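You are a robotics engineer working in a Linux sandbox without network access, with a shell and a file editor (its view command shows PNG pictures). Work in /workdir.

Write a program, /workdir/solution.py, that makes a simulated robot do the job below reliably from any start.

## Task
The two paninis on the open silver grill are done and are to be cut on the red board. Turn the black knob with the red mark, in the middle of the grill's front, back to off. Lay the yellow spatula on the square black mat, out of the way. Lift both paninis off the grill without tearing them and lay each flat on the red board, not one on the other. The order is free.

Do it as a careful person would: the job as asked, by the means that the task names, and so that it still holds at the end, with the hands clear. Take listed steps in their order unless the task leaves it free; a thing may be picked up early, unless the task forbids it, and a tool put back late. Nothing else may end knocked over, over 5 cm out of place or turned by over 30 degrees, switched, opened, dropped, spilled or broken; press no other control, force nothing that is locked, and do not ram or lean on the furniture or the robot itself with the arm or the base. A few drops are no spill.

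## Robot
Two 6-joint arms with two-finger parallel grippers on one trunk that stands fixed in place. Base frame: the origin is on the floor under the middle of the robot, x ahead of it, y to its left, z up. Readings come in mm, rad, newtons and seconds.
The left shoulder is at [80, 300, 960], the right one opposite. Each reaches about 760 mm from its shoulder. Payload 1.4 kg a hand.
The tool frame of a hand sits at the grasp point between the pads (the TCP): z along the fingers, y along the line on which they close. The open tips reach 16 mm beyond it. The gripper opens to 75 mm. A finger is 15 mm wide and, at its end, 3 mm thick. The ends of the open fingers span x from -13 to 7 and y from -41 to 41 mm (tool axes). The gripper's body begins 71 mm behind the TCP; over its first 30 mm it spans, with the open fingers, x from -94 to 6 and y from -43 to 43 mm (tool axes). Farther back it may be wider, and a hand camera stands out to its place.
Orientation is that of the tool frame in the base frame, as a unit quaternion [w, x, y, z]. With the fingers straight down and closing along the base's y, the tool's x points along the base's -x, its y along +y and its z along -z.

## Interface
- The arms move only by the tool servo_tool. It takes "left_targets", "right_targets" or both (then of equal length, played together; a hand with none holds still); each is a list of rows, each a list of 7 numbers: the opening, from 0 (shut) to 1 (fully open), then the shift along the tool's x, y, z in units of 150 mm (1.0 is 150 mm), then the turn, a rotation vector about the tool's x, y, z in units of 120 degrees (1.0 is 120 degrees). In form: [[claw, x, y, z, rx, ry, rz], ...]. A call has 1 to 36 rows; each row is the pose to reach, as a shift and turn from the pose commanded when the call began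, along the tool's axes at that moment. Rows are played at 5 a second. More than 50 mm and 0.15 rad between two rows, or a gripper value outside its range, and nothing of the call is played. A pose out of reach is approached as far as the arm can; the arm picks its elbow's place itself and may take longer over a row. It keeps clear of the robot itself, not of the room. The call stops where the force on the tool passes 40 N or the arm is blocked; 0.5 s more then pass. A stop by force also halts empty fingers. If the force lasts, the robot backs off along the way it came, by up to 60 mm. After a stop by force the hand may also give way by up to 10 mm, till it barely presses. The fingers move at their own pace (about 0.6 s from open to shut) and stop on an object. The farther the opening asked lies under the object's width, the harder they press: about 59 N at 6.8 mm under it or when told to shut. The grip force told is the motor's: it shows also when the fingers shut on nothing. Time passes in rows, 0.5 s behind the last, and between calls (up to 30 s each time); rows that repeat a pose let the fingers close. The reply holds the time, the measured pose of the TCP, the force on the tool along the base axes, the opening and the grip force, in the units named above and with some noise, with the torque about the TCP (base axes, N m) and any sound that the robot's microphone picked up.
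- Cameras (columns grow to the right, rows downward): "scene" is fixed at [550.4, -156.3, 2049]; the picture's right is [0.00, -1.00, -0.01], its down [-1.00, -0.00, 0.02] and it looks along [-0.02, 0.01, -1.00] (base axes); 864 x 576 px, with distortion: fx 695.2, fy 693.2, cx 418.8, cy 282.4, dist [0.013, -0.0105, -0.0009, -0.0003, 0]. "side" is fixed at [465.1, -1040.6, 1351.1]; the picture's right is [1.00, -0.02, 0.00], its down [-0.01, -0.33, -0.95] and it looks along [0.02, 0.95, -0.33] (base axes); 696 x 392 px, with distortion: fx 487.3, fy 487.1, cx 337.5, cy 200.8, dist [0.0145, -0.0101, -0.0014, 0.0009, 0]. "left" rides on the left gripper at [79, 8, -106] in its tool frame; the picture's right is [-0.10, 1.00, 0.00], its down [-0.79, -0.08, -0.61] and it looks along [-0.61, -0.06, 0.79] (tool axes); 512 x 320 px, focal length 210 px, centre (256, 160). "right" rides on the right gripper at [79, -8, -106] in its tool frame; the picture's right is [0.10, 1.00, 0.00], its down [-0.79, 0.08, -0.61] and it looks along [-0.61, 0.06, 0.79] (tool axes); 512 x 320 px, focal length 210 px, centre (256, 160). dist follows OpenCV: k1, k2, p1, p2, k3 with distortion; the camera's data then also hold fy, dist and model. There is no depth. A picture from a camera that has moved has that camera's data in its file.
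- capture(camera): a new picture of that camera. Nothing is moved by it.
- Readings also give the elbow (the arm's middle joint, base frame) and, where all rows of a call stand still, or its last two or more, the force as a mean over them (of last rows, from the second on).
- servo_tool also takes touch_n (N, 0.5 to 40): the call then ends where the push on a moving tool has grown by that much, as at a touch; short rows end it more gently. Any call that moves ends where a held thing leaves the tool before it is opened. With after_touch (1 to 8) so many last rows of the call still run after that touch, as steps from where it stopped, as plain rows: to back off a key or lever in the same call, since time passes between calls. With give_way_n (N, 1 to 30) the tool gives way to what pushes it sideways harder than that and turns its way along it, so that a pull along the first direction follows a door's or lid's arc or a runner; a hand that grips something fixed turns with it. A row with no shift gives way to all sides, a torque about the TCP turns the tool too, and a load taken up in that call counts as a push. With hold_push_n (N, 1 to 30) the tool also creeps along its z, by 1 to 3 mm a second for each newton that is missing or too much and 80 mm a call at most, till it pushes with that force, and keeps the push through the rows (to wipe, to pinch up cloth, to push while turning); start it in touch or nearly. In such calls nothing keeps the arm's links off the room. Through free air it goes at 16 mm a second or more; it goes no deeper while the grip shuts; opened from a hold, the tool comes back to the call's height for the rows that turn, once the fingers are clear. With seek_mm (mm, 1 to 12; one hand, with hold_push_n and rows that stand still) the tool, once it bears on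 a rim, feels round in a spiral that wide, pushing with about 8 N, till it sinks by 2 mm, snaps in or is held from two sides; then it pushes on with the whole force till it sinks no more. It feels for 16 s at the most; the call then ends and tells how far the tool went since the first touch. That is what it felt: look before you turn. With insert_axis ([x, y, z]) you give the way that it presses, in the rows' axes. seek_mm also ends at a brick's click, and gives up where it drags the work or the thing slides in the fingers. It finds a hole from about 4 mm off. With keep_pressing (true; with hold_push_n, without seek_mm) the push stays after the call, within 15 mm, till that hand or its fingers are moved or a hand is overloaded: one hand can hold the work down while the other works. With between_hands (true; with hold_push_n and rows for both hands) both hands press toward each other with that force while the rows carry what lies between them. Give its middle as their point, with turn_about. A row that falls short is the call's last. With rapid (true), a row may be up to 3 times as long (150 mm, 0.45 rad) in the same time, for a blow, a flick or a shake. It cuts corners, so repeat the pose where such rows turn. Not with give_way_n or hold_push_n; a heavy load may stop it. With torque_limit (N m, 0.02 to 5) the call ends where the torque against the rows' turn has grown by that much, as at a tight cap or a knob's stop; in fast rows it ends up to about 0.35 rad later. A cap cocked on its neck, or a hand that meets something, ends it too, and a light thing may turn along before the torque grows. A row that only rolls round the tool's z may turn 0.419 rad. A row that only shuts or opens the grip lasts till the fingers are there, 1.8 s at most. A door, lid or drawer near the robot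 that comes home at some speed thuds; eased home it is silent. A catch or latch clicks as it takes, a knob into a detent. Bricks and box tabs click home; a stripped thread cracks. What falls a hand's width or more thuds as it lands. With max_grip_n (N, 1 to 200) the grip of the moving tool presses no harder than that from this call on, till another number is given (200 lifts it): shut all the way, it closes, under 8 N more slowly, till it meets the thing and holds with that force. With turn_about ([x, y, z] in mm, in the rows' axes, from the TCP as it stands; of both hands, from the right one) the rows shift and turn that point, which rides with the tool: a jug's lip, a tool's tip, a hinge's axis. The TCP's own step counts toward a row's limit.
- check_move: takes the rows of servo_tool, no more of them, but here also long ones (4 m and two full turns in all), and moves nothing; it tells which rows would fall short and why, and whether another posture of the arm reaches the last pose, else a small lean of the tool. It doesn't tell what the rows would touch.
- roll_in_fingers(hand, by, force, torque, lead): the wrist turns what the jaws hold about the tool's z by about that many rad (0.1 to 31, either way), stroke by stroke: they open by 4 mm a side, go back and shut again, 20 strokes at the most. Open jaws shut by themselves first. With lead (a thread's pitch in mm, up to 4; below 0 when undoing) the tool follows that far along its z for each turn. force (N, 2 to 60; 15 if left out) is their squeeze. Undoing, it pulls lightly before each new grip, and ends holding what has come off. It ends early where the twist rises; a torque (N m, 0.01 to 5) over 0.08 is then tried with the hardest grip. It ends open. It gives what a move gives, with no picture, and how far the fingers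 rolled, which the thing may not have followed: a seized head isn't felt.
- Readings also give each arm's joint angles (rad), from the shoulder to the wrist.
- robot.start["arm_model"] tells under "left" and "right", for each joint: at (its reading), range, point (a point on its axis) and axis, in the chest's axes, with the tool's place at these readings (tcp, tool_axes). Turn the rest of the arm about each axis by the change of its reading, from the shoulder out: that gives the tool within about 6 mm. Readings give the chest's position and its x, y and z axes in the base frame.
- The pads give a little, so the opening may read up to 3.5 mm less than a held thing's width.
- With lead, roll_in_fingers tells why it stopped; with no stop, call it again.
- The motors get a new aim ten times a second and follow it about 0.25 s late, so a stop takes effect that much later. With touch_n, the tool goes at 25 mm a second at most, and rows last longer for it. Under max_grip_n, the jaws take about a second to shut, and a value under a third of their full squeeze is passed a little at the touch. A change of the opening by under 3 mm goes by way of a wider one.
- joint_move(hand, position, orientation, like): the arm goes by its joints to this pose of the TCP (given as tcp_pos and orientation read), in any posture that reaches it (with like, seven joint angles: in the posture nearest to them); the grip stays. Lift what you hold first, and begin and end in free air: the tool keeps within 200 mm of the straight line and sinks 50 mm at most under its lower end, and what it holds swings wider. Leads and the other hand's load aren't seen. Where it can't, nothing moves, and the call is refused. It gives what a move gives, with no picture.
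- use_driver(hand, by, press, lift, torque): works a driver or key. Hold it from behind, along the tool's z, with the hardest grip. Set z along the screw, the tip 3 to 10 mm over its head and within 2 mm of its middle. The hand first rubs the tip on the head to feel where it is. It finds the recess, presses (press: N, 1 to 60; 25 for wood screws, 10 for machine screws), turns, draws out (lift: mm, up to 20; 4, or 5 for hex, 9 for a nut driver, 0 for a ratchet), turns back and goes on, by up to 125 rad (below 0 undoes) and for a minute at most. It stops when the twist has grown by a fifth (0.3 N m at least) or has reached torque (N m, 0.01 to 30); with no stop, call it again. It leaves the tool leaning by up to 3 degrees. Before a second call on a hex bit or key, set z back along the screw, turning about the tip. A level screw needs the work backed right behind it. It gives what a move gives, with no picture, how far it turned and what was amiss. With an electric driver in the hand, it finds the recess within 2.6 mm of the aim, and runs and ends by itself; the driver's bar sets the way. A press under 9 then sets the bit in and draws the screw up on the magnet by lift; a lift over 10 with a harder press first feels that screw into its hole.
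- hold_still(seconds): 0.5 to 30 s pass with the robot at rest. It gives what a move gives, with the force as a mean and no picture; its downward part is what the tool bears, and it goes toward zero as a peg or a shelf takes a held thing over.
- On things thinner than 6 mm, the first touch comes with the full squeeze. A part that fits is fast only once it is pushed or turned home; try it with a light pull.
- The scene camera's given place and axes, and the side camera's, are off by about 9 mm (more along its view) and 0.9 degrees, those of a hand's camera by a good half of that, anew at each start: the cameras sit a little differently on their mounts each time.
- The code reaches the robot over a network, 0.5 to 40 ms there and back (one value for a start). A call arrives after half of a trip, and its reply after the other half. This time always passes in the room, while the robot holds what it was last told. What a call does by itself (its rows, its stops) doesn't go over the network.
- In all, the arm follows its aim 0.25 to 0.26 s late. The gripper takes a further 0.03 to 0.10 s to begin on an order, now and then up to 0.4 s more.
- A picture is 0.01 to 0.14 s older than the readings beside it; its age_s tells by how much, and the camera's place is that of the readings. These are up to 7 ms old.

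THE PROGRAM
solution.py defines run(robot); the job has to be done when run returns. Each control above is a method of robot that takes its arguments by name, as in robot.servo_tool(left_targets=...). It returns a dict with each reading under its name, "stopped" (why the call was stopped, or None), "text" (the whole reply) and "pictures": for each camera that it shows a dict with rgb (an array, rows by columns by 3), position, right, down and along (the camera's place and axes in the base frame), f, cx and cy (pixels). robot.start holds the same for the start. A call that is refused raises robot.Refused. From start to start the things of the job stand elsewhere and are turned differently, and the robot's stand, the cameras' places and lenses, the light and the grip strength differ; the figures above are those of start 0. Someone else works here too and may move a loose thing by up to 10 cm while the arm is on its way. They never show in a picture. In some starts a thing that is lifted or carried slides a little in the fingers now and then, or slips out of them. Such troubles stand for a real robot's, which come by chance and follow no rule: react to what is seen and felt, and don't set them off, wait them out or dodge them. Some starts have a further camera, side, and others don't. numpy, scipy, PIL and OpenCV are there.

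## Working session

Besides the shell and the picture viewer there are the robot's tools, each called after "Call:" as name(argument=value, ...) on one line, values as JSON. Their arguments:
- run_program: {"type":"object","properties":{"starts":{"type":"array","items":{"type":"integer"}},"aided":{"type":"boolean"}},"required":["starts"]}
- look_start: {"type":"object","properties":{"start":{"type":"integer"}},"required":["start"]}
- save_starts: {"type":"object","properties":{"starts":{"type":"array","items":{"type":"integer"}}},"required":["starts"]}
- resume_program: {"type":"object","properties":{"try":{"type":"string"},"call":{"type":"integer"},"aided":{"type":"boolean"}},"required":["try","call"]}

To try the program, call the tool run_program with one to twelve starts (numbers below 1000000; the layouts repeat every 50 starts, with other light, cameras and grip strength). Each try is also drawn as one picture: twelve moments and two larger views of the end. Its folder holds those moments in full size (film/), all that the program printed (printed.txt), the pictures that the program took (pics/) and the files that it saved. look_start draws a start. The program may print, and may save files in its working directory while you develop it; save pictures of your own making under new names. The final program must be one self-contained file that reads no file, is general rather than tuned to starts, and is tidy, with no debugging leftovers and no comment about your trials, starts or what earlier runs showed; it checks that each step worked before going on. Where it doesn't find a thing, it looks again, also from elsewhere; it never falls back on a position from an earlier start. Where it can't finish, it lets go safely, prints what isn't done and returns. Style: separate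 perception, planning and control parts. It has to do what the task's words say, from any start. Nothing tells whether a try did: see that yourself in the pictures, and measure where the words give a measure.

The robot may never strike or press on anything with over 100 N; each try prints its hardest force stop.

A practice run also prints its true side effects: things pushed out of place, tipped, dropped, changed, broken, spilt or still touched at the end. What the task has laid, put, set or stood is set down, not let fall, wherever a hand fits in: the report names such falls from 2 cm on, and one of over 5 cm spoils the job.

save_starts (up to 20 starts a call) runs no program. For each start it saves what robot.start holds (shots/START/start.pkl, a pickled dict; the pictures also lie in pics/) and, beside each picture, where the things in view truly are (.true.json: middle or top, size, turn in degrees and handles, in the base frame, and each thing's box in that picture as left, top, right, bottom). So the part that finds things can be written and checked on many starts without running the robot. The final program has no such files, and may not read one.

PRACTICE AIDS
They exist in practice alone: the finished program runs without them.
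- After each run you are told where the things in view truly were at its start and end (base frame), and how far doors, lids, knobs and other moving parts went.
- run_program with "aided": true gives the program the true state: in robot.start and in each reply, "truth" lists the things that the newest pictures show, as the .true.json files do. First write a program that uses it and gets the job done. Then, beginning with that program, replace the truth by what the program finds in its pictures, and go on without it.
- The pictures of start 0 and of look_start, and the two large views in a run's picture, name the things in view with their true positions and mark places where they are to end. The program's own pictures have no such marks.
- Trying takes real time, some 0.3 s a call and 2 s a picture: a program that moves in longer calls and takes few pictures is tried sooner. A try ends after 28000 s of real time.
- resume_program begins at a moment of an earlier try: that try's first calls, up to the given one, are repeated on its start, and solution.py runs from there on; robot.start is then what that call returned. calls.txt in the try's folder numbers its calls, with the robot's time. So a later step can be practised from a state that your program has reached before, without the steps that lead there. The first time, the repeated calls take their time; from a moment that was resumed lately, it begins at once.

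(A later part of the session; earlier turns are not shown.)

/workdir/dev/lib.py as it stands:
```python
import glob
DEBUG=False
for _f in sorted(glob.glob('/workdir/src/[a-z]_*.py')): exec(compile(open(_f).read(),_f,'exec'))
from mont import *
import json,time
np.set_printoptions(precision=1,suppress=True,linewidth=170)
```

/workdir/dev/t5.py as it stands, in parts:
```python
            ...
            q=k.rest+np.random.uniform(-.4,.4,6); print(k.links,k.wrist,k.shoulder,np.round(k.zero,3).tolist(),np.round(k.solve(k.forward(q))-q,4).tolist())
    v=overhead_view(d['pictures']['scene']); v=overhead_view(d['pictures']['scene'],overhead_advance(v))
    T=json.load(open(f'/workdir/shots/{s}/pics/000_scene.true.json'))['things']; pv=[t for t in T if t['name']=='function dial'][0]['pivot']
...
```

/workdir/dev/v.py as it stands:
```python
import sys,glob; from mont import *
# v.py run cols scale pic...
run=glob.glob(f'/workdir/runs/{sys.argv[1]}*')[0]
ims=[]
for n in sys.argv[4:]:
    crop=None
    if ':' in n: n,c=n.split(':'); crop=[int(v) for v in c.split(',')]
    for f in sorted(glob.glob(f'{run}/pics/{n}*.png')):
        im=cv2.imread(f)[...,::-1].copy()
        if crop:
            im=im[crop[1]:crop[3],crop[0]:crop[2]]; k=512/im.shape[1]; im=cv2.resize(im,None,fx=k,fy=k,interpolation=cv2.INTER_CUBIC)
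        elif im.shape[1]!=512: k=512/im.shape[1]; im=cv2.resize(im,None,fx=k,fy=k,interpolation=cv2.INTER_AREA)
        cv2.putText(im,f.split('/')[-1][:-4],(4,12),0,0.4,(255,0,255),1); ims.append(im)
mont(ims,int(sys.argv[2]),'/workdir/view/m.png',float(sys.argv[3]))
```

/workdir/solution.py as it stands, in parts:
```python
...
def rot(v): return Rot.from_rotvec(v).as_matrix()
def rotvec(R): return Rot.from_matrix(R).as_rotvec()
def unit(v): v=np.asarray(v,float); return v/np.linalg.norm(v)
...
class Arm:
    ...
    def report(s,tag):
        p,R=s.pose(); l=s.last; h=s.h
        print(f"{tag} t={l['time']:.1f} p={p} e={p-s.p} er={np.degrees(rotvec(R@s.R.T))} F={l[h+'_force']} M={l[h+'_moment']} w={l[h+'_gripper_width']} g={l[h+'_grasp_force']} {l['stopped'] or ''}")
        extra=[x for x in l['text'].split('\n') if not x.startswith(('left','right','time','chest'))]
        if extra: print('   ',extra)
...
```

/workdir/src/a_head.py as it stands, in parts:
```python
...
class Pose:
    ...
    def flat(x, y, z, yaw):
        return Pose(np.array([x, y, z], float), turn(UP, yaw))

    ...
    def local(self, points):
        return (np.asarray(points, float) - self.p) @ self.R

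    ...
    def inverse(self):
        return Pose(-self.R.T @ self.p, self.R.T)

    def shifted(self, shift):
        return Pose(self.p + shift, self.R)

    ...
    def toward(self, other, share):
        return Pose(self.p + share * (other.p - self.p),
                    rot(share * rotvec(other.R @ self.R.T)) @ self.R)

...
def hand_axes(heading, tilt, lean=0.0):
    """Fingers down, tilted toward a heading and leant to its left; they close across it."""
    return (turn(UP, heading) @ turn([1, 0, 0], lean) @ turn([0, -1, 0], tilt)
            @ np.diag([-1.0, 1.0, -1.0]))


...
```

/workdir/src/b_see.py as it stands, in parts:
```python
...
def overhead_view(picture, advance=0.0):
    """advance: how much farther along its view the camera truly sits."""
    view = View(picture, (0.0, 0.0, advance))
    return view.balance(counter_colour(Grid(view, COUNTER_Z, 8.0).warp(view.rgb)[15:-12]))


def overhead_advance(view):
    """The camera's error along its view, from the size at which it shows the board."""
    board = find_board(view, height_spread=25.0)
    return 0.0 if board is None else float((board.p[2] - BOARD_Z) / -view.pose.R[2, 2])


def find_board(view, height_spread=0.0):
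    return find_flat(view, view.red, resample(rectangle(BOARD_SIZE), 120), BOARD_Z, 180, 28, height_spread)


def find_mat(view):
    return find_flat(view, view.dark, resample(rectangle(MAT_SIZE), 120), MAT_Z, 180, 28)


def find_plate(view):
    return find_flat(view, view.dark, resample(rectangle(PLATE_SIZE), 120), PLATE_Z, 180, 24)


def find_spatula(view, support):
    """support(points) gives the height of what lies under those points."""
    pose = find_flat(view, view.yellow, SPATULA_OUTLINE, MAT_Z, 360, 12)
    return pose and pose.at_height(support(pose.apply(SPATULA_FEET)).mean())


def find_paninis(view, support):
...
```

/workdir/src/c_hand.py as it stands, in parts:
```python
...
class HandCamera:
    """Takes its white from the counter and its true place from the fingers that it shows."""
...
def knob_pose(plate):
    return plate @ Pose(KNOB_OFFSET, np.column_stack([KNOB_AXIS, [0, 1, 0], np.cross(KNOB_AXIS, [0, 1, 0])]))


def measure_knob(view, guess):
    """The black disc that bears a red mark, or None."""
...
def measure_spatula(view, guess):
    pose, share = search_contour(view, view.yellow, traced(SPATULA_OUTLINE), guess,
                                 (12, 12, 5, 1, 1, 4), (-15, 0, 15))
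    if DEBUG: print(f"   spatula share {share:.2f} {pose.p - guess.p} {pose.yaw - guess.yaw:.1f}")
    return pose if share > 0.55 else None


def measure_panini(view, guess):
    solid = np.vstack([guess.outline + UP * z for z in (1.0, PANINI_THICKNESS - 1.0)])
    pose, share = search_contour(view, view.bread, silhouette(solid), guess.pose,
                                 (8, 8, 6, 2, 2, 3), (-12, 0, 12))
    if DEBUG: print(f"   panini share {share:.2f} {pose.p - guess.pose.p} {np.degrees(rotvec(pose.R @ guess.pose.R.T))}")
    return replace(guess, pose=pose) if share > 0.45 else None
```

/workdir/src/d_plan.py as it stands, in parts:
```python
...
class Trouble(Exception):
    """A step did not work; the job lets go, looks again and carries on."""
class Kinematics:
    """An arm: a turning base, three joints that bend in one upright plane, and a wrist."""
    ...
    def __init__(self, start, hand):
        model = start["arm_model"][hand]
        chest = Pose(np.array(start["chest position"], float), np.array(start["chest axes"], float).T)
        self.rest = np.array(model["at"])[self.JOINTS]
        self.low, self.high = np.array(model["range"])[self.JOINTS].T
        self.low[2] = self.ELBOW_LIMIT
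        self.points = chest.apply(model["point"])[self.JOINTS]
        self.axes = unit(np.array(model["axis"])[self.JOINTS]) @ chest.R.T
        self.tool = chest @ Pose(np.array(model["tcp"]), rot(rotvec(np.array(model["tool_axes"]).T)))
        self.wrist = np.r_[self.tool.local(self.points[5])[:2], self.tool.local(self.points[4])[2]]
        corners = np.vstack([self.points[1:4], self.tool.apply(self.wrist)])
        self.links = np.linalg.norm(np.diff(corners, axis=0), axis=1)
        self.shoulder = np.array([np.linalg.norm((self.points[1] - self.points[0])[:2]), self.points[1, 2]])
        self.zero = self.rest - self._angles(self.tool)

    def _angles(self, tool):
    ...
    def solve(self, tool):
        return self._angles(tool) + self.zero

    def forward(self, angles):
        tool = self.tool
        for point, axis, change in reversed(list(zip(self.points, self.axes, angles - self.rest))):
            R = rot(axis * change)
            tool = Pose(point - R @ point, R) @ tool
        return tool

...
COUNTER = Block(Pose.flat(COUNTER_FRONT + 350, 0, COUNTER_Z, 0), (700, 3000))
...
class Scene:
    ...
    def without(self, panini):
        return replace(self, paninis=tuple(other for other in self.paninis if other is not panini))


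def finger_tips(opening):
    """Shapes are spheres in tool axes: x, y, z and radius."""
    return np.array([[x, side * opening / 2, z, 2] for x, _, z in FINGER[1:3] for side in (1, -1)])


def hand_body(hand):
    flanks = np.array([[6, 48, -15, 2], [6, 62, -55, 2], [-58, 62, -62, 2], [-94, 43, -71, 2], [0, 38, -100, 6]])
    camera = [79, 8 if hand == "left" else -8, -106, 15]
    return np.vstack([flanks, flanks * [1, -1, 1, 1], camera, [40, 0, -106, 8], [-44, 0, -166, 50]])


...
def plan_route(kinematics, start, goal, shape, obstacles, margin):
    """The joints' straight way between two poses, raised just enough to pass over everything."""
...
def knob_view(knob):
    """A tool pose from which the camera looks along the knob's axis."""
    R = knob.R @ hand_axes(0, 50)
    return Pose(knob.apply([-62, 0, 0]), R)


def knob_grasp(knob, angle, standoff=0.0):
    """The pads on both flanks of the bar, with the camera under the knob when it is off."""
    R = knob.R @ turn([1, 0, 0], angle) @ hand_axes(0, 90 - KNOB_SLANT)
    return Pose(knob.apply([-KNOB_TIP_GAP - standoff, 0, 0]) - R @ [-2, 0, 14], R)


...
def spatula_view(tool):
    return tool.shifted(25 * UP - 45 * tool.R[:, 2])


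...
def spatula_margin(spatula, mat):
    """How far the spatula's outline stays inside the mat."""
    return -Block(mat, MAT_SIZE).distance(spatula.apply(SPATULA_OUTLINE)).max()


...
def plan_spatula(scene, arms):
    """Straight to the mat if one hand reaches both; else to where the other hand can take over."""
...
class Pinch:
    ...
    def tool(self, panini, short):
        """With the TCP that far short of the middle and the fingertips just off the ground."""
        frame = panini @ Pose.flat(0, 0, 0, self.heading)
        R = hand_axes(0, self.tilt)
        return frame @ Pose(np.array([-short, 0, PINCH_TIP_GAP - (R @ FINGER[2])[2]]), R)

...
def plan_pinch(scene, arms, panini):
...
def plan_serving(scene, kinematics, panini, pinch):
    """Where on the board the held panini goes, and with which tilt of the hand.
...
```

```bash
cd /workdir && python3 - <<'E'
s=open('src/d_plan.py').read()
s=s.replace('''        self.zero = self.rest - self._angles(self.tool)
''','''        self.sense = np.sign(self._angles(self.forward(self.rest + 0.01)) - self._angles(self.tool))
        self.zero = self.rest - self.sense * self._angles(self.tool)
''')
s=s.replace('return self._angles(tool) + self.zero','return self.sense * self._angles(tool) + self.zero')
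open('src/d_plan.py','w').write(s)
E
cat > src/e_arm.py <<'E'


# ======================================================================================
# Control: one arm
# ======================================================================================

FAST, CAREFUL, SLOW = 1.0, 0.55, 0.2        # shares of the longest step that a row may take


def paced(way, speed):
    """Rows along a list of poses that start and end gently."""
    gaps = np.array([a.gap(b) for a, b in zip(way, way[1:])])
    effort = np.r_[0, np.cumsum((gaps / [47.0, 8.0]).max(axis=1) / speed + 1e-6)]
    t = np.linspace(0, 1, int(1.4 * effort[-1]) + 2)[1:]
    marks = np.interp((t - 0.4 * np.sin(2 * np.pi * t) / (2 * np.pi)) * effort[-1], effort, range(len(way)))
    legs = np.minimum(marks.astype(int), len(way) - 2)
    return [way[leg].toward(way[leg + 1], mark - leg) for leg, mark in zip(legs, marks)]


class Arm:
    """Moves a hand to poses as they are read, making up for the sag of its soft joints."""

    def __init__(self, robot, hand):
        self.robot, self.hand, self.reply = robot, hand, robot.start
        self.kinematics = Kinematics(robot.start, hand)
        self.camera = HandCamera(robot.start["pictures"][hand], self.pose, self.width)
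        self.home = Pose(np.array([237.0, 463.0 if hand == "left" else -463.0, 1035.0]), hand_axes(0, 0))
        self.opening = MAX_OPENING
        self.holding = False
        self._anchor()

    @property
    def pose(self):
        w, x, y, z = self.reply[f"{self.hand}_orientation"]
        return Pose(np.array(self.reply[f"{self.hand}_tcp_pos"], float), Rotation.from_quat([x, y, z, w]).as_matrix())

    @property
    def width(self):
        return self.reply[f"{self.hand}_gripper_width"]

    def _anchor(self):
        """The command, and the pose that it is meant to give, start again from the reading."""
        self.command = self.target = self.pose
        self.trim = Pose(np.zeros(3), np.eye(3))

    def _play(self, poses, **options):
        for first in range(0, len(poses), 36):
            part = poses[first:first + 36]
            commands = [Pose(pose.p + self.trim.p, self.trim.R @ pose.R) for pose in part]
            steps = [self.command.inverse() @ command for command in commands]
            rows = [np.r_[self.opening / MAX_OPENING, step.p / 150, rotvec(step.R) / np.radians(120)].tolist()
                    for step in steps]
            try:
                self.reply = self.robot.servo_tool(**{f"{self.hand}_targets": rows}, **options)
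            except self.robot.Refused as refusal:
                raise Trouble(f"a move was refused: {refusal}") from refusal
            self.command, self.target = commands[-1], part[-1]
            if DEBUG: self.report(len(rows))
            if self.reply["stopped"]:
                self._anchor()
                raise Trouble(self.reply["stopped"])
            distance, angle = self.pose.gap(self.target)
            if distance > 45 or angle > 15:
                self._anchor()
                raise Trouble(f"the {self.hand} hand fell short of its aim")

    def follow(self, *legs, speed=CAREFUL, **options):
        """Each leg is a list of poses; the hand slows down between legs."""
        rows, start = [], self.target
        for leg in legs:
            rows += paced([start] + leg, speed)
            start = leg[-1]
        self._play(rows, **options)

    def move(self, *goals, speed=CAREFUL):
        self.follow(*[[goal] for goal in goals], speed=speed)

    def travel(self, goal, obstacles, load=None, speed=FAST):
        """Go to a pose over the obstacles; load is the shape of what is held."""
        shape = np.vstack([hand_body(self.hand), finger_tips(MAX_OPENING)] + ([] if load is None else [load]))
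        route = plan_route(self.kinematics, self.target, goal, shape, obstacles, 25 if load is None else 12)
        if route is None:
            raise Trouble(f"the {self.hand} arm finds no free way")
        self.follow(route, speed=speed)

    def settle(self, tolerance=1.5):
        """Shift the command until the reading matches the target; for free air only."""
        for _ in range(3):
            distance, angle = self.pose.gap(self.target)
            if distance < tolerance and angle < tolerance:
                return
            shift = self.target.p - self.pose.p
            spin = rotvec(self.target.R @ self.pose.R.T)
            self.trim = Pose(np.clip(self.trim.p + np.clip(shift, -15, 15), -25, 25),
                             rot(np.clip(spin, -0.05, 0.05)) @ self.trim.R)
            self._play([self.target])

    def shut(self, force):
        self.opening = 0.0
        self._play([self.target] * 5, max_grip_n=force)
        self.holding = True
        return self.width

    def open(self, opening=MAX_OPENING):
        self.opening, self.holding = opening, False
        self._play([self.target])

    def look(self):
        return self.camera.view(self.robot.capture(camera=self.hand)["pictures"][self.hand], self.pose, self.width)
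E
cat > src/f_job.py <<'E'


# ======================================================================================
# Control: the job
# ======================================================================================

class Job:
    def __init__(self, robot):
        self.robot = robot
        self.arms = {hand: Arm(robot, hand) for hand in ("right", "left")}
        self.reach = {hand: arm.kinematics for hand, arm in self.arms.items()}
        self.advance = overhead_advance(overhead_view(robot.start["pictures"]["scene"]))
        self.drift = np.zeros(3)            # of the overhead camera, measured at the knob
        self.scene = self.read(Scene(), self.overhead(robot.start))
        self.knob_off = False

    # Looking ---------------------------------------------------------------------------

    def overhead(self, reply=None):
        reply = reply or self.robot.capture(camera="scene")
        view = overhead_view(reply["pictures"]["scene"], self.advance)
        view.pose = view.pose.shifted(self.drift)
        return view

    @staticmethod
    def read(scene, view):
        """Add to a scene what it lacks and this view shows."""
        scene = replace(scene, plate=scene.plate or find_plate(view), board=scene.board or find_board(view),
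                        mat=scene.mat or find_mat(view))
        return replace(scene, spatula=scene.spatula or find_spatula(view, scene.support),
                       paninis=max(scene.paninis, tuple(find_paninis(view, scene.support)), key=len))

    def park(self):
        for arm in self.arms.values():
            if arm.target.gap(arm.home)[0] > 30:
                arm.travel(arm.home, self.scene.obstacles)

    def survey(self):
        self.park()
        self.scene = self.read(Scene(), self.overhead())

    # The knob --------------------------------------------------------------------------

    def inspect_knob(self, guess):
        arm = self.arms["right"]
        arm.travel(knob_view(guess), self.scene.obstacles)
        knob = measure_knob(arm.look(), guess)
        if knob is None:
            raise Trouble("the knob with the red mark is not in sight")
        return knob

    def switch_off(self):
        arm = self.arms["right"]
        guess = knob_pose(self.scene.plate)
        knob = self.inspect_knob(guess)
        if DEBUG: print("KNOB", knob.pose.p, knob.angle)
        knob = self.inspect_knob(knob.pose)
        if DEBUG: print("KNOB", knob.pose.p, knob.angle)
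        self.drift = self.drift + (knob.pose.p - guess.p) * [1, 1, 0]
        arm.opening = 40.0
        arm.travel(knob_grasp(knob.pose, knob.angle, 30), [COUNTER])
        arm.settle()
        if DEBUG: arm.look()
        arm.move(knob_grasp(knob.pose, knob.angle), speed=SLOW)
        arm.settle(2.5)
        if DEBUG: arm.look()
        arm.shut(KNOB_GRIP)
        if DEBUG:
            for a in (60, 40, 20, 5, -5): arm.follow([knob_grasp(knob.pose, a + d) for d in (6, 3, 0)])
            arm.look()
        arm.open(40.0)
        arm.move(knob_grasp(knob.pose, 0, 35))
        arm.opening = MAX_OPENING
        arm.move(knob_view(knob.pose))
        knob = measure_knob(arm.look(), knob.pose)
        if DEBUG: print("KNOB", knob and (knob.pose.p, knob.angle))
        self.knob_off = True

    # The spatula -----------------------------------------------------------------------

    def move_spatula(self):
        scene = self.scene
        transfer = plan_spatula(scene, self.reach)
        if transfer is None:
            raise Trouble("no hand can take the spatula to the mat")
        arm, hold = self.arms[transfer.hand], transfer.hold
        arm.travel(spatula_view(scene.spatula @ hold), scene.obstacles)
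        seen = measure_spatula(arm.look(), scene.spatula)
        if seen is None:
            raise Trouble("the spatula is not where it was")
        grasp = Pose.flat(*seen.p, seen.yaw) @ hold
        arm.opening = 55.0
        arm.move(grasp.shifted(35 * UP))
        arm.settle(2.5)
        arm.move(grasp, speed=SLOW)
        if DEBUG: arm.look()
        if not 10 < arm.shut(SPATULA_GRIP) < 36:
            raise Trouble("the fingers missed the spatula's neck")
        arm.move(grasp.shifted(35 * UP), speed=SLOW)
        if DEBUG: arm.look()
        place = (transfer.goal @ hold).shifted(UP * (seen.p[2] - scene.spatula.p[2]))
        load = np.insert(hold.local(SPATULA_PROFILE[::2] * [1, 0, 0]), 3, 5, axis=1)
        arm.travel(place.shifted(35 * UP), replace(scene, spatula=None).obstacles, load, CAREFUL)
        arm.settle(3)
        if DEBUG: arm.look(); self.overhead()
        arm.move(place.shifted(-2 * UP), speed=SLOW)
        arm.open(55.0)
        arm.move(place.shifted(45 * UP))
        arm.opening = MAX_OPENING
        self.scene = replace(scene, spatula=transfer.goal)

    # The paninis -----------------------------------------------------------------------

    def serve(self, panini):
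        scene = self.scene.without(panini)
        pinch = plan_pinch(self.scene, self.reach, panini)
        if pinch is None:
            raise Trouble("no hand can take hold of the panini")
        if DEBUG: print("PINCH", pinch, panini.pose.p, panini.pose.yaw)
        arm = self.arms[pinch.hand]
        arm.travel(pinch.view(panini.pose), self.scene.obstacles)
        seen = measure_panini(arm.look(), panini)
        if seen is None:
            raise Trouble("the panini is not where it was")
        lying = Pose.flat(*seen.pose.p, panini.pose.yaw)
        arm.move(pinch.tool(lying, 75))
        arm.settle()
        seen = measure_panini(arm.look(), replace(panini, pose=lying))
        if seen is None:
            raise Trouble("the panini is not where it was")
        lying = Pose.flat(*seen.pose.p, panini.pose.yaw)
        arm.move(pinch.tool(lying, 65), pinch.tool(lying, PINCH_PUSH), speed=SLOW)
        if DEBUG: arm.look()
        if not 40 < arm.shut(PANINI_GRIP) < 73:
            raise Trouble("the fingers missed the panini")
        place = plan_serving(scene, arm.kinematics, panini, pinch).shifted(UP * (lying.p[2] - panini.pose.p[2]))
        arm.move(arm.target.shifted(PANINI_LIFT * UP), speed=SLOW)
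        if DEBUG: arm.look()
        hanging = Pose.flat(0, 0, 0, 0) @ pinch.tool(Pose.flat(0, 0, 0, -pinch.heading), PINCH_SEAT)
        load = np.insert(hanging.local([[-15, 0, 20], [0, 25, 10], [0, -25, 10], [45, 0, -2]]), 3, 20, axis=1)
        arm.travel(place.shifted(PANINI_LIFT * UP), scene.obstacles, load, CAREFUL)
        arm.settle(3)
        if DEBUG: arm.look(); self.overhead()
        arm.move(place.shifted(-2 * UP), speed=SLOW)
        arm.open()
        back = unit(place.R[:, 2] * [1, 1, 0])
        arm.move(place.shifted(20 * UP - 25 * back), place.shifted(55 * UP - 40 * back))


def run(robot):
    job = Job(robot)
    job.switch_off()
    for _ in range(3):
        job.survey()
        if spatula_margin(job.scene.spatula, job.scene.mat) > -10:
            break
        job.move_spatula()
    for _ in range(2):
        job.serve(max((p for p in job.scene.paninis if p.pose.p[2] > 990), key=lambda p: p.pose.p[1]))
        job.survey()
E
cat > dev/debug.py <<'E'


# ---- development only ----
import pickle, traceback
DEBUG = True
np.set_printoptions(precision=1, suppress=True, linewidth=200)
def _truth(r):
    out = []
    for t in r.get('truth', []):
        if t['name'] == 'function dial': out.append(f"K{t['now']}")
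        if t['name'] == 'panini': out.append('P' + ','.join(str(int(v)) for v in t['centre']))
        if 'spatula' in t['name']: out.append('S' + ','.join(str(int(v)) for v in t['centre']) + f"/{t.get('yaw')}/{t.get('tilt')}")
    return ' '.join(out)
def _report(s, n):
    r, h = s.reply, s.hand
    import inspect
    who = [f.function for f in inspect.stack()[2:5]]
    e = s.pose.p - s.target.p
    extra = [x for x in r['text'].split('\n') if not x.startswith(('left_', 'right_', 'time', 'chest', 'stopped'))]
    print(f"{r['time']:.1f} {h[0]} {who[1] if who[0]=='follow' else who[0]} n{n} p{s.pose.p.round().astype(int)} e{e} {s.pose.gap(s.target)[1]:.1f}d F{np.round(r[h+'_force']).astype(int)} M{np.round(np.array(r[h+'_moment'])*100).astype(int)} w{s.width} g{r[h+'_grasp_force']} {_truth(r)} {r['stopped'] or ''} {' | '.join(extra)}")
Arm.report = _report
class Recorder:
    def __init__(s, robot): s._r = robot; s._last = robot.start; s._n = 0
    def __getattr__(s, k): return getattr(s._r, k)
    def servo_tool(s, **kw):
        s._last = s._r.servo_tool(**kw); return s._last
    def capture(s, **kw):
        r = s._r.capture(**kw); s._n += 1
        pickle.dump({**r, 'reading': s._last}, open(f"c{s._n:02d}_{kw['camera']}.pkl", 'wb')); print(f"   pic c{s._n:02d}_{kw['camera']}")
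        return r
_run = run
def run(robot):
    pickle.dump(robot.start, open('start.pkl', 'wb'))
    try: _run(Recorder(robot))
    except Exception: print(traceback.format_exc())
E
cat > dev/build.sh <<'E'
#!/bin/bash
# build.sh dev [extra.py] | final
cd /workdir
if [ "$1" = dev ]; then cat src/[a-z]_*.py $2 dev/debug.py > solution.py
else cat src/[a-z]_*.py | python3 -c "
import sys
out=[];skip=None
for l in sys.stdin:
    ind=len(l)-len(l.lstrip())
    if skip is not None and l.strip() and ind>skip: continue
    skip=None
    if l.lstrip().startswith('if DEBUG'): skip=ind; continue
    out.append(l)
sys.stdout.write(''.join(out))" > solution.py; fi
python3 -m py_compile solution.py && wc -l solution.py
E
chmod +x dev/build.sh; dev/build.sh dev; cd dev; python3 t5.py 0 6
```

```text
1088 solution.py
[264.  252.3  74. ] [ -44.    -0.  -166.3] [ 20. 960.] [-0.0, 0.0, 0.24, -0.24, 0.0, -0.0] [0.0, 0.0, 0.0, -0.0, 0.0, 0.0]
[264.  252.2  74. ] [ -44.     0.  -166.3] [ 20. 960.] [-0.0, 0.0, 0.24, -0.24, 3.142, -0.0] [-0.0, 0.0, -0.0, 0.0001, -0.0, -0.0]
0 knob True -24 r t0 l20 [480. -30. 918.] 100 | l t45 l0 [588. 146. 916.] 125 | 0.2s 0 50 [60. 19.] -30 45 61 | 7 55 [-80. -19.] -30 50 40 | 0.8s
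1 knob True -24 r t0 l20 [450.  30. 918.] 120 | l t30 l0 [457. 208. 916.] 125 | 0.2s 0 45 [60. 21.] -30 45 61 | 7 55 [-80. -21.] -30 50 40 | 0.8s
2 knob True -24 r t45 l12 [471. 181. 916.] 65 | 0.0s 0 50 [60. 21.] -30 45 61 | 14 55 [-80. -21.] -30 50 42 | 0.9s
3 knob True -24 r t0 l20 [480.   0. 916.] 140 | l t30 l0 [533. 231. 916.] 133 | 0.2s 0 50 [60. 20.] -30 45 62 | 14 55 [-80. -19.] -30 50 43 | 0.8s
4 knob True -24 r t45 l12 [459. 149. 916.] 37 | 0.0s 0 50 [60. 20.] -30 45 60 | 7 55 [-80. -20.] -30 50 40 | 0.8s
5 knob True -24 r t0 l20 [480.  30. 916.] 140 | l t30 l0 [549. 250. 916.] -177 | 0.2s 0 45 [50. 10.] -30 45 69 | 7 55 [-90. -30.] -30 50 36 | 0.9s
```

Call:
run_program(starts=[0,1], aided=true)

```text
start 0: the program ran to its end; ended at 14 s after 12 calls; force stops 0; side effects: grill mode is still touched; picture: runs/007_start0/film.png
truly, at the start (base frame, mm): function dial middle [512.0, -518.0, 957.0], turned to 80.5 degrees (shut 0.0, open 80.0); high heat spatula middle [550.0, -181.0, 936.0], turned -90.0 degrees; table mat top [571.0, 160.0, 916.0], turned 171.0 degrees; panini middle [620.0, -457.0, 1024.0]; board top [550.0, -180.0, 921.0], turned 0.0 degrees; panini middle [616.0, -590.0, 1024.0]; heat dial middle [512.0, -590.0, 956.0], turned to 216.0 degrees (shut 0.0, open 216.0); table mat middle [571.0, 160.0, 913.0], turned 171.0 degrees; dinner plate middle [550.0, 600.0, 922.0], turned -90.0 degrees; top right drawer unit drawer middle [542.0, -590.0, 778.0], slid to 0.0 (shut 0.0, open 475.0); panini grill middle [650.0, -520.0, 974.0], turned -90.0 degrees; left cabinet drawer middle [542.0, 555.0, 778.0], slid to 0.0 (shut 0.0, open 475.0); plastic board middle [550.0, -180.0, 915.0], turned 0.0 degrees
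truly, at the end (base frame, mm): function dial middle [512.0, -518.0, 957.0], turned to 80.5 degrees (shut 0.0, open 80.0); high heat spatula middle [550.0, -181.0, 936.0], turned -90.0 degrees; table mat top [571.0, 160.0, 916.0], turned 171.0 degrees; panini middle [620.0, -457.0, 1024.0]; board top [550.0, -180.0, 921.0], turned 0.0 degrees; panini middle [616.0, -590.0, 1024.0]; heat dial middle [512.0, -590.0, 956.0], turned to 216.0 degrees (shut 0.0, open 216.0); panini grill middle [650.0, -520.0, 974.0], turned -90.0 degrees; table mat middle [571.0, 160.0, 913.0], turned 171.0 degrees; plastic board middle [550.0, -180.0, 915.0], turned 0.0 degrees; upper grill plate middle [818.0, -520.0, 1140.0], turned to 2.4 degrees (shut 0.0, open 21.0); dinner plate middle [550.0, 600.0, 922.0], turned -90.0 degrees; grill lid middle [841.0, -520.0, 1204.0], turned to 90.0 degrees (shut 0.0, open 90.0); left cabinet drawer middle [542.0, 555.0, 778.0], slid to 0.0 (shut 0.0, open 475.0)
truly, parts that move: function dial turns from 0 (shut) to 80 (open) degrees: 80.5 at the start, 80.5 to 80.5 on the way, 80.5 at the end; heat dial turns from 0 (shut) to 216 (open) degrees: 216 at the start, 216 to 216 on the way, 216 at the end; top right drawer unit drawer slides from 0 (shut) to 475 (open) mm: 0 at the start, 0 to 0 on the way, 0 at the end; left cabinet drawer slides from 0 (shut) to 475 (open) mm: 0 at the start, 0 to 0 on the way, 0 at the end; second right drawer unit drawer slides from 0 (shut) to 475 (open) mm: 0 at the start, 0 to 0 on the way, 0 at the end; upper grill plate turns from 0 (shut) to 21 (open) degrees: 2.6 at the start, 2.4 to 2.6 on the way, 2.4 at the end; grill lid turns from 0 (shut) to 90 (open) degrees: 90 at the start, 90 to 90 on the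 way, 90 at the end
are 0.94 mark 141 [-18.   -9.1   2.2]
KNOB [ 520.7 -522.7  962.2] 76.65605208241394
4.9 r travel n3 p[ 460 -522  968] e[-0.2  0.1 -5. ] 1.0d F[ 4 -4  2] M[ 4  9 -8] w75.1 g0.1 K80.5 S550,-181,936/-90.0/1 P620,-457,1024 P616,-590,1024  right joints allow a turn about the tool's z of: [2.618, -1.571]
   pic c02_right
   knob share 0.83 mark 169 [-18.   -8.9   2. ]
KNOB [ 518.7 -526.6  963.6] 77.34960676226036
8.5 r travel n15 p[ 471 -528  977] e[1.4 0.7 4.4] 1.0d F[0 0 2] M[ 2 10 -5] w40.0 g0.0 K80.5 S550,-181,936/-90.0/1 P620,-457,1024 P616,-590,1024  right joints allow a turn about the tool's z of: [1.222, -2.967]
9.2 r settle n1 p[ 470 -529  974] e[ 0.5 -0.3  0.6] 0.3d F[1 0 3] M[-1 13 -5] w40.0 g0.1 K80.5 S550,-181,936/-90.0/1 P620,-457,1024 P616,-590,1024  right joints allow a turn about the tool's z of: [1.047, -2.967]
   pic c03_right
10.7 r move n5 p[ 495 -528  965] e[-4.5  0.9 -2.7] 1.2d F[-4  4  1] M[4 2 7] w40.0 g0.1 K80.5 S550,-181,936/-90.0/1 P620,-457,1024 P616,-590,1024  right joints allow a turn about the tool's z of: [1.047, -2.967]
11.4 r settle n1 p[ 496 -529  966] e[-2.9 -0.1 -1.4] 1.1d F[-6  3 -1] M[  1 -10  -3] w40.0 g0.1 K80.5 S550,-181,936/-90.0/1 P620,-457,1024 P616,-590,1024  right joints allow a turn about the tool's z of: [1.047, -2.967]
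12.1 r settle n1 p[ 497 -530  967] e[-2.1 -0.7 -0.7] 0.8d F[-1 -4  0] M[12  1 -1] w40.0 g0.0 K80.5 S550,-181,936/-90.0/1 P620,-457,1024 P616,-590,1024  right joints allow a turn about the tool's z of: [1.047, -2.967]
   pic c04_right
14.0 r shut n5 p[ 494 -532  970] e[-4.8 -2.6  2.6] 1.2d F[-1 -2  1] M[11  4  6] w15.2 g0.1 K80.5 S550,-181,936/-90.0/1 P620,-457,1024 P616,-590,1024 stopped in row 1 (right hand): the held thing left the tool; the commanded pose is now the measured one right joints allow a turn about the tool's z of: [1.047, -2.967]
Traceback (most recent call last):
  File "solution.py", line 1087, in run
    try: _run(Recorder(robot))
         ~~~~^^^^^^^^^^^^^^^^^
  File "solution.py", line 1045, in run
    job.switch_off()
    ~~~~~~~~~~~~~~^^
  File "solution.py", line 960, in switch_off
    arm.shut(KNOB_GRIP)
    ~~~~~~~~^^^^^^^^^^^
  File "solution.py", line 884, in shut
    self._play([self.target] * 5, max_grip_n=force)
    ~~~~~~~~~~^^^^^^^^^^^^^^^^^^^^^^^^^^^^^^^^^^^^^
  File "solution.py", line 845, in _play
    raise Trouble(self.reply["stopped"])
<run_path>.Trouble: stopped in row 1 (right hand): the held thing left the tool; the commanded pose is now the measured one

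start 1: the program ran to its end; ended at 93 s after 64 calls; force stops 0; side effects: none; picture: runs/007_start1/film.png
truly, at the start (base frame, mm): function dial middle [512.0, -518.0, 957.0], turned to 80.5 degrees (shut 0.0, open 80.0); high heat spatula middle [550.0, -181.0, 936.0], turned -90.0 degrees; table mat top [460.0, 221.0, 916.0], turned 169.0 degrees; panini middle [620.0, -457.0, 1024.0]; board top [550.0, -180.0, 921.0], turned 0.0 degrees; panini middle [616.0, -590.0, 1024.0]; table mat middle [460.0, 221.0, 913.0], turned 169.0 degrees; heat dial middle [512.0, -590.0, 956.0], turned to 216.0 degrees (shut 0.0, open 216.0); dinner plate middle [550.0, 600.0, 922.0], turned -90.0 degrees; top right drawer unit drawer middle [542.0, -590.0, 778.0], slid to 0.0 (shut 0.0, open 475.0); panini grill middle [650.0, -520.0, 974.0], turned -90.0 degrees; left cabinet drawer middle [542.0, 555.0, 778.0], slid to 0.0 (shut 0.0, open 475.0); plastic board middle [550.0, -180.0, 915.0], turned 0.0 degrees
truly, at the end (base frame, mm): function dial middle [512.0, -518.0, 957.0], turned to -4.1 degrees (shut 0.0, open 80.0); high heat spatula middle [456.0, 213.0, 932.0], turned -54.0 degrees; table mat top [460.0, 221.0, 916.0], turned 169.0 degrees; panini middle [620.0, -457.0, 1024.0]; board top [550.0, -180.0, 921.0], turned 0.0 degrees; panini middle [616.0, -590.0, 1024.0]; plastic board middle [550.0, -180.0, 915.0], turned 0.0 degrees; panini grill middle [650.0, -520.0, 974.0], turned -90.0 degrees; heat dial middle [512.0, -590.0, 956.0], turned to 216.0 degrees (shut 0.0, open 216.0); upper grill plate middle [819.0, -520.0, 1140.0], turned to 2.0 degrees (shut 0.0, open 21.0); table mat middle [460.0, 221.0, 913.0], turned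 169.0 degrees; dinner plate middle [550.0, 600.0, 922.0], turned -90.0 degrees; grill lid middle [841.0, -520.0, 1204.0], turned to 90.0 degrees (shut 0.0, open 90.0); top right drawer unit drawer middle [542.0, -590.0, 778.0], slid to 0.0 (shut 0.0, open 475.0); left cabinet drawer middle [542.0, 555.0, 778.0], slid to 0.0 (shut 0.0, open 475.0); middle cabinet drawer middle [542.0, -15.0, 778.0], slid to 0.0 (shut 0.0, open 475.0)
truly, parts that move: function dial turns from 0 (shut) to 80 (open) degrees: 80.5 at the start, -4.2 to 80.5 on the way, -4.1 at the end; heat dial turns from 0 (shut) to 216 (open) degrees: 216 at the start, 216 to 216 on the way, 216 at the end; top right drawer unit drawer slides from 0 (shut) to 475 (open) mm: 0 at the start, 0 to 0 on the way, 0 at the end; left cabinet drawer slides from 0 (shut) to 475 (open) mm: 0 at the start, 0 to 0 on the way, 0 at the end; second right drawer unit drawer slides from 0 (shut) to 475 (open) mm: 0 at the start, 0 to 0 on the way, 0 at the end; upper grill plate turns from 0 (shut) to 21 (open) degrees: 2.6 at the start, 2 to 2.6 on the way, 2 at the end; grill lid turns from 0 (shut) to 90 (open) degrees: 90 at the start, 90 to 90 on the way, 90 at the end; middle cabinet drawer slides from 0 (shut) to 475 (open) mm: 0 at the start, 0 to 0 on the way, 0 at the end
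the tool's z of: [1.222, -2.967]
82.3 l settle n1 p[460 211 978] e[-0.9 -0.1 -2.5] 0.5d F[ 6 -1  2] M[2 6 4] w18.0 g27.7 K-4.1 S456,213,979/-54.0/3 P620,-457,1024 P616,-590,1024  left joints allow a turn about the tool's z of: [1.222, -2.967]
   pic c17_left
   pic c18_scene
84.2 l move n6 p[459 210 946] e[-1.2 -0.5  2.5] 0.4d F[4 0 1] M[1 6 0] w18.0 g28.3 K-4.1 S456,213,947/-54.0/3 P620,-457,1024 P616,-590,1024  left joints allow a turn about the tool's z of: [1.222, -2.967]
85.2 l open n1 p[459 210 946] e[-1.1 -0.4  2.5] 0.3d F[1 0 0] M[4 4 3] w55.2 g0.2 K-4.1 S456,213,932/-54.0/0 P620,-457,1024 P616,-590,1024  left joints allow a turn about the tool's z of: [1.222, -2.967]
86.5 l move n3 p[460 210 989] e[-0.1 -0.5 -1.7] 0.6d F[ 5 -2  1] M[6 9 7] w55.2 g0.0 K-4.1 S456,213,932/-54.0/0 P620,-457,1024 P616,-590,1024  left joints allow a turn about the tool's z of: [1.222, -2.967]
89.4 l travel n12 p[ 250  461 1037] e[13.4 -1.7  2. ] 3.4d F[2 1 2] M[-2 -1 -5] w75.2 g0.1 K-4.1 S456,213,932/-54.0/0 P620,-457,1024 P616,-590,1024  left hand out of reach, approached as far as the arm can: row 12 (row 12: joint 4 at its end (1 is at the shoulder); short by 9.0 mm and 0.035 rad) | left joints allow a turn about the tool's z of: [1.222, -2.793]
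   pic c19_scene
PINCH Pinch(hand='right', heading=0, tilt=45) [ 620.  -447.8 1004. ] -33.65510788111465
93.4 r travel n12 p[ 555 -333 1063] e[14.4 62.3 14.5] 11.8d F[8 0 5] M[ 0 12 10] w74.8 g0.0 K-4.1 S456,213,932/-54.0/0 P620,-457,1024 P616,-590,1024  right joints allow a turn about the tool's z of: [1.745, -2.443]
Traceback (most recent call last):
  File "solution.py", line 1087, in run
    try: _run(Recorder(robot))
         ~~~~^^^^^^^^^^^^^^^^^
  File "solution.py", line 1052, in run
    job.serve(max((p for p in job.scene.paninis if p.pose.p[2] > 990), key=lambda p: p.pose.p[1]))
    ~~~~~~~~~^^^^^^^^^^^^^^^^^^^^^^^^^^^^^^^^^^^^^^^^^^^^^^^^^^^^^^^^^^^^^^^^^^^^^^^^^^^^^^^^^^^^^
  File "solution.py", line 1014, in serve
    arm.travel(pinch.view(panini.pose), self.scene.obstacles)
    ~~~~~~~~~~^^^^^^^^^^^^^^^^^^^^^^^^^^^^^^^^^^^^^^^^^^^^^^^
  File "solution.py", line 868, in travel
    self.follow(route, speed=speed)
    ~~~~~~~~~~~^^^^^^^^^^^^^^^^^^^^
  File "solution.py", line 857, in follow
    self._play(rows, **options)
    ~~~~~~~~~~^^^^^^^^^^^^^^^^^
  File "solution.py", line 849, in _play
    raise Trouble(f"the {self.hand} hand fell short of its aim")
<run_path>.Trouble: the right hand fell short of its aim
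```

```bash
ls /workdir/runs
```

```text
003_start0
004_start0
005_start0
006_start0
007_start0
007_start1
```

```bash
cd /workdir && sed -i "s/'chest', 'stopped'))\]/'chest', 'stopped')) and 'joints allow' not in x]/" dev/debug.py && ls -la --time-style=full-iso runs/007_start0/printed.txt runs/007_start1/printed.txt && sed 's/[|]* *[a-z]* joints allow.*//; s/P620,-457,1024 P616,-590,1024//' runs/007_start1/printed.txt | head -90; cd dev; python3 v.py 007_start0 2 1.4 '0[0-9][1-9]_right' '0[1-9]0_right'
```

```text
-rw-r--r-- 1 agent agent  2741 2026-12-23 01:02:00.345655143 +0000 runs/007_start0/printed.txt
-rw-r--r-- 1 agent agent 11558 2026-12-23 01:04:19.921661815 +0000 runs/007_start1/printed.txt
3.6 r travel n10 p[ 458 -517  975] e[-0.6 -2.5  8. ] 0.8d F[ 1 -2  3] M[-2 11  2] w75.2 g0.0 K80.5 S550,-181,936/-90.0/1 
   pic c01_right
   knob share 0.92 mark 98 [-18.   -9.8   3.3]
KNOB [ 520.4 -509.1  946.3] 71.1742485402639
5.1 r travel n4 p[ 460 -512  965] e[ 1.  -2.1  7.7] 0.5d F[ 0 -1  2] M[3 5 3] w75.2 g0.0 K80.5 S550,-181,936/-90.0/1 
   pic c02_right
   knob share 0.90 mark 119 [-18.   -9.6   3.1]
KNOB [ 520.6 -509.6  945.7] 71.8178785415795
8.8 r travel n15 p[ 473 -514  959] e[ 1.2 -0.8  3.7] 0.6d F[0 0 2] M[ 4 11 -2] w40.0 g0.1 K80.5 S550,-181,936/-90.0/1 
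9.6 r settle n1 p[ 472 -512  956] e[0.2 0.9 0.9] 0.3d F[1 0 2] M[-2 -1 -4] w40.0 g0.1 K80.5 S550,-181,936/-90.0/1 
   pic c03_right
11.2 r move n5 p[ 497 -510  948] e[-4.4  2.1 -1.9] 0.8d F[-4  2  0] M[ 2 -2  3] w40.0 g0.0 K80.5 S550,-181,936/-90.0/1 
11.9 r settle n1 p[ 502 -514  951] e[ 0.9 -0.9  0.5] 0.5d F[-3  1  1] M[2 4 6] w40.0 g0.1 K80.5 S550,-181,936/-90.0/1 
   pic c04_right
15.8 r shut n5 p[ 503 -513  953] e[ 1.8 -0.4  3.1] 0.7d F[-2  2  0] M[-8  1 -1] w8.0 g21.2 K68.8 S550,-181,936/-90.0/1 
17.1 r switch_off n4 p[ 503 -513  953] e[ 1.2 -0.3  2.1] 2.2d F[-1 -2  1] M[-3 -3 -9] w8.0 g21.5 K59.6 S550,-181,936/-90.0/1 
19.1 r switch_off n7 p[ 501 -512  952] e[-0.3  0.   0.5] 2.2d F[ 0 -5  1] M[ 9  7 -2] w8.0 g21.2 K40.2 S550,-181,936/-90.0/1 
21.0 r switch_off n7 p[ 501 -512  950] e[-0.9 -0.7 -1.4] 2.2d F[-4 -1  1] M[ -5 -11  -5] w7.6 g20.2 K20.5 S550,-181,936/-90.0/1 
22.6 r switch_off n5 p[ 500 -511  950] e[-1.3 -1.3 -2.2] 1.4d F[ 1 -6  3] M[12  0  4] w7.6 g20.5 K5.0 S550,-181,936/-90.0/1 
23.9 r switch_off n4 p[ 500 -512  949] e[-1.5 -2.2 -3.4] 1.8d F[-6  1  1] M[  1 -24   2] w7.6 g20.7 K-4.2 S550,-181,936/-90.0/1 
   pic c05_right
25.4 r open n1 p[ 499 -512  948] e[-2.4 -2.3 -3.5] 2.0d F[-1  0  0] M[ 0 -1  1] w39.6 g0.0 K-4.1 S550,-181,936/-90.0/1 
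26.3 r move n2 p[ 474 -513  956] e[ 6.4 -2.9 -1.9] 0.8d F[ 5 -4  0] M[-10  -9  -3] w39.6 g0.0 K-4.1 S550,-181,936/-90.0/1 
28.3 r move n7 p[ 461 -511  956] e[ 1.6 -0.6 -0. ] 1.0d F[-4  2 -2] M[ 5 -5 -1] w74.8 g0.0 K-4.1 S550,-181,936/-90.0/1 
   pic c06_right
   knob share 0.90 mark 0 [-18.   -0.2  -0.2]
KNOB None
31.0 r travel n10 p[ 241 -462 1030] e[ 3.7  1.1 -5.2] 0.5d F[-2  2 -2] M[ 7 -8  0] w74.8 g0.2 K-4.1 S550,-181,936/-90.0/1 
32.8 l travel n6 p[ 240  465 1033] e[ 3.1  2.4 -1.8] 0.4d F[2 0 1] M[ 0 -6  5] w75.2 g0.0 K-4.1 S550,-181,936/-90.0/1 
   pic c07_scene
37.7 r travel n17 p[ 531 -188 1011] e[ 1.3 -2.  -1. ] 0.8d F[-10  -4  -4] M[-1  7 -4] w74.8 g0.0 K-4.1 S550,-181,936/-90.0/1 
   pic c08_right
   spatula share 1.00 [  3.2 -13.   -6.2] -0.5
39.1 r move n3 p[ 551 -199  976] e[ 3.  -0.   2.4] 0.8d F[-10  -2  -4] M[ 2 -3 -5] w56.8 g0.1 K-4.1 S550,-181,936/-90.0/1 
40.5 r settle n1 p[ 549 -199  973] e[ 1.3  0.4 -0.5] 0.2d F[-2  1  1] M[ 0 -3 -4] w56.4 g0.1 K-4.1 S550,-181,936/-90.0/1 
42.2 r move n6 p[ 548 -199  942] e[-0.1 -0.   3.3] 0.2d F[9 4 5] M[ 2 18 -5] w54.8 g0.0 K-4.1 S550,-181,936/-90.0/1 
   pic c09_right
45.4 r shut n5 p[ 549 -199  939] e[1.4 0.6 0.7] 0.6d F[4 2 3] M[0 6 1] w17.6 g28.8 K-4.1 S546,-183,936/-91.0/1 
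47.2 r move n6 p[ 546 -200  968] e[-2.5 -0.9 -4.9] 0.7d F[-6 -2 -3] M[ 0 -8 -3] w17.6 g28.5 K-4.1 S542,-184,965/-91.0/2 
   pic c10_right
52.0 r travel n21 p[487 -13 961] e[ -1.7  -5.  -12.1] 1.9d F[ 0  0 -1] M[-3 -4 -5] w17.6 g28.6 K-4.1 S475,-1,958/-42.0/2 
52.8 r settle n1 p[488  -8 966] e[-1.  -0.1 -7.6] 0.9d F[-2 -2 -3] M[ 5  0 -5] w17.6 g28.4 K-4.1 S475,4,962/-41.0/1 
53.5 r settle n1 p[490  -7 976] e[1.3 1.2 2.5] 0.4d F[ 3  0 -2] M[ 3  3 -6] w17.6 g28.5 K-4.1 S477,6,972/-41.0/1 
54.2 r settle n1 p[490  -7 976] e[0.7 0.9 3. ] 0.5d F[-5 -3 -4] M[ 2 -8  0] w17.6 g28.6 K-4.1 S477,6,973/-41.0/1 
   pic c11_right
   pic c12_scene
56.1 r move n6 p[489  -7 941] e[-0.2  1.   5.1] 0.4d F[5 4 0] M[ 0  6 -1] w17.6 g28.6 K-4.1 S476,5,939/-41.0/1 
57.5 r open n1 p[489  -8 941] e[0. 0. 5.] 0.3d F[3 2 1] M[-5  2  0] w54.8 g0.0 K-4.1 S475,4,934/-41.0/1 
58.7 r move n3 p[489  -7 989] e[0.5 1.  5.8] 1.2d F[-4 -3 -4] M[ 5 -8 -3] w54.8 g0.2 K-4.1 S475,4,934/-41.0/1 
64.0 r travel n26 p[ 272 -455 1042] e[35.3  7.7  7.2] 12.1d F[ 2 -2  2] M[-5  0  3] w74.8 g0.2 K-4.1 S475,4,934/-41.0/1   right hand out of reach, approached as far as the arm can: row 24 (row 24: joint 4 at its end (1 is at the shoulder); short by 12.0 mm and 0.07 rad) 
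   pic c13_scene
69.0 l travel n17 p[ 457   22 1008] e[-2.   4.3  0.7] 0.3d F[-8  7 -6] M[-1 -7 -5] w75.2 g0.1 K-4.1 S475,4,934/-41.0/1 
   pic c14_left
   spatula share 0.93 [ 0.9 -3.5  1.6] -1.6
70.2 l move n3 p[475   5 982] e[-2.2  5.1  2.5] 0.5d F[-10   7  -5] M[ 3 -6  9] w55.2 g0.2 K-4.1 S475,4,934/-41.0/1 
71.0 l settle n1 p[479  -2 980] e[ 2.1 -2.2  0.3] 0.4d F[-11   7  -4] M[-2 -4  5] w55.2 g0.1 K-4.1 S475,4,934/-41.0/1 
72.0 l settle n1 p[477  -1 979] e[ 0.1 -0.5 -1.1] 0.3d F[ 2 -1  2] M[1 4 4] w55.2 g0.0 K-4.1 S475,4,934/-41.0/1 
73.8 l move n6 p[478  -2 939] e[ 0.8 -1.7 -6.1] 0.9d F[10 -7  3] M[10 10  6] w55.2 g0.1 K-4.1 S475,4,934/-41.0/1 
   pic c15_left
76.8 l shut n5 p[478  -2 937] e[ 0.8 -1.4 -8.1] 0.8d F[ 3 -1  1] M[-4  1  6] w18.0 g27.2 K-4.1 S476,5,934/-41.0/1 
78.6 l move n6 p[477   0 977] e[-0.4 -0.3 -3. ] 0.6d F[ 0 -1 -1] M[2 2 6] w18.0 g27.5 K-4.1 S474,6,975/-41.0/1 
   pic c16_left
81.6 l travel n12 p[460 209 972] e[-0.9 -1.7 -8.4] 1.6d F[ 6 -1  1] M[8 5 5] w18.0 g27.9 K-4.1 S456,212,973/-54.0/2 
82.3 l settle n1 p[460 211 978] e[-0.9 -0.1 -2.5] 0.5d F[ 6 -1  2] M[2 6 4] w18.0 g27.7 K-4.1 S456,213,979/-54.0/3 
   pic c17_left
   pic c18_scene
84.2 l move n6 p[459 210 946] e[-1.2 -0.5  2.5] 0.4d F[4 0 1] M[1 6 0] w18.0 g28.3 K-4.1 S456,213,947/-54.0/3 
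85.2 l open n1 p[459 210 946] e[-1.1 -0.4  2.5] 0.3d F[1 0 0] M[4 4 3] w55.2 g0.2 K-4.1 S456,213,932/-54.0/0 
86.5 l move n3 p[460 210 989] e[-0.1 -0.5 -1.7] 0.6d F[ 5 -2  1] M[6 9 7] w55.2 g0.0 K-4.1 S456,213,932/-54.0/0 
89.4 l travel n12 p[ 250  461 1037] e[13.4 -1.7  2. ] 3.4d F[2 1 2] M[-2 -1 -5] w75.2 g0.1 K-4.1 S456,213,932/-54.0/0   left hand out of reach, approached as far as the arm can: row 12 (row 12: joint 4 at its end (1 is at the shoulder); short by 9.0 mm and 0.035 rad) 
   pic c19_scene
PINCH Pinch(hand='right', heading=0, tilt=45) [ 620.  -447.8 1004. ] -33.65510788111465
93.4 r travel n12 p[ 555 -333 1063] e[14.4 62.3 14.5] 11.8d F[8 0 5] M[ 0 12 10] w74.8 g0.0 K-4.1 S456,213,932/-54.0/0 
Traceback (most recent call last):
  File "solution.py", line 1087, in run
    try: _run(Recorder(robot))
         ~~~~^^^^^^^^^^^^^^^^^
  File "solution.py", line 1052, in run
    job.serve(max((p for p in job.scene.paninis if p.pose.p[2] > 990), key=lambda p: p.pose.p[1]))
    ~~~~~~~~~^^^^^^^^^^^^^^^^^^^^^^^^^^^^^^^^^^^^^^^^^^^^^^^^^^^^^^^^^^^^^^^^^^^^^^^^^^^^^^^^^^^^^
  File "solution.py", line 1014, in serve
    arm.travel(pinch.view(panini.pose), self.scene.obstacles)
    ~~~~~~~~~~^^^^^^^^^^^^^^^^^^^^^^^^^^^^^^^^^^^^^^^^^^^^^^^
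  File "solution.py", line 868, in travel
    self.follow(route, speed=speed)
    ~~~~~~~~~~~^^^^^^^^^^^^^^^^^^^^
  File "solution.py", line 857, in follow
    self._play(rows, **options)
    ~~~~~~~~~~^^^^^^^^^^^^^^^^^
  File "solution.py", line 849, in _play
```

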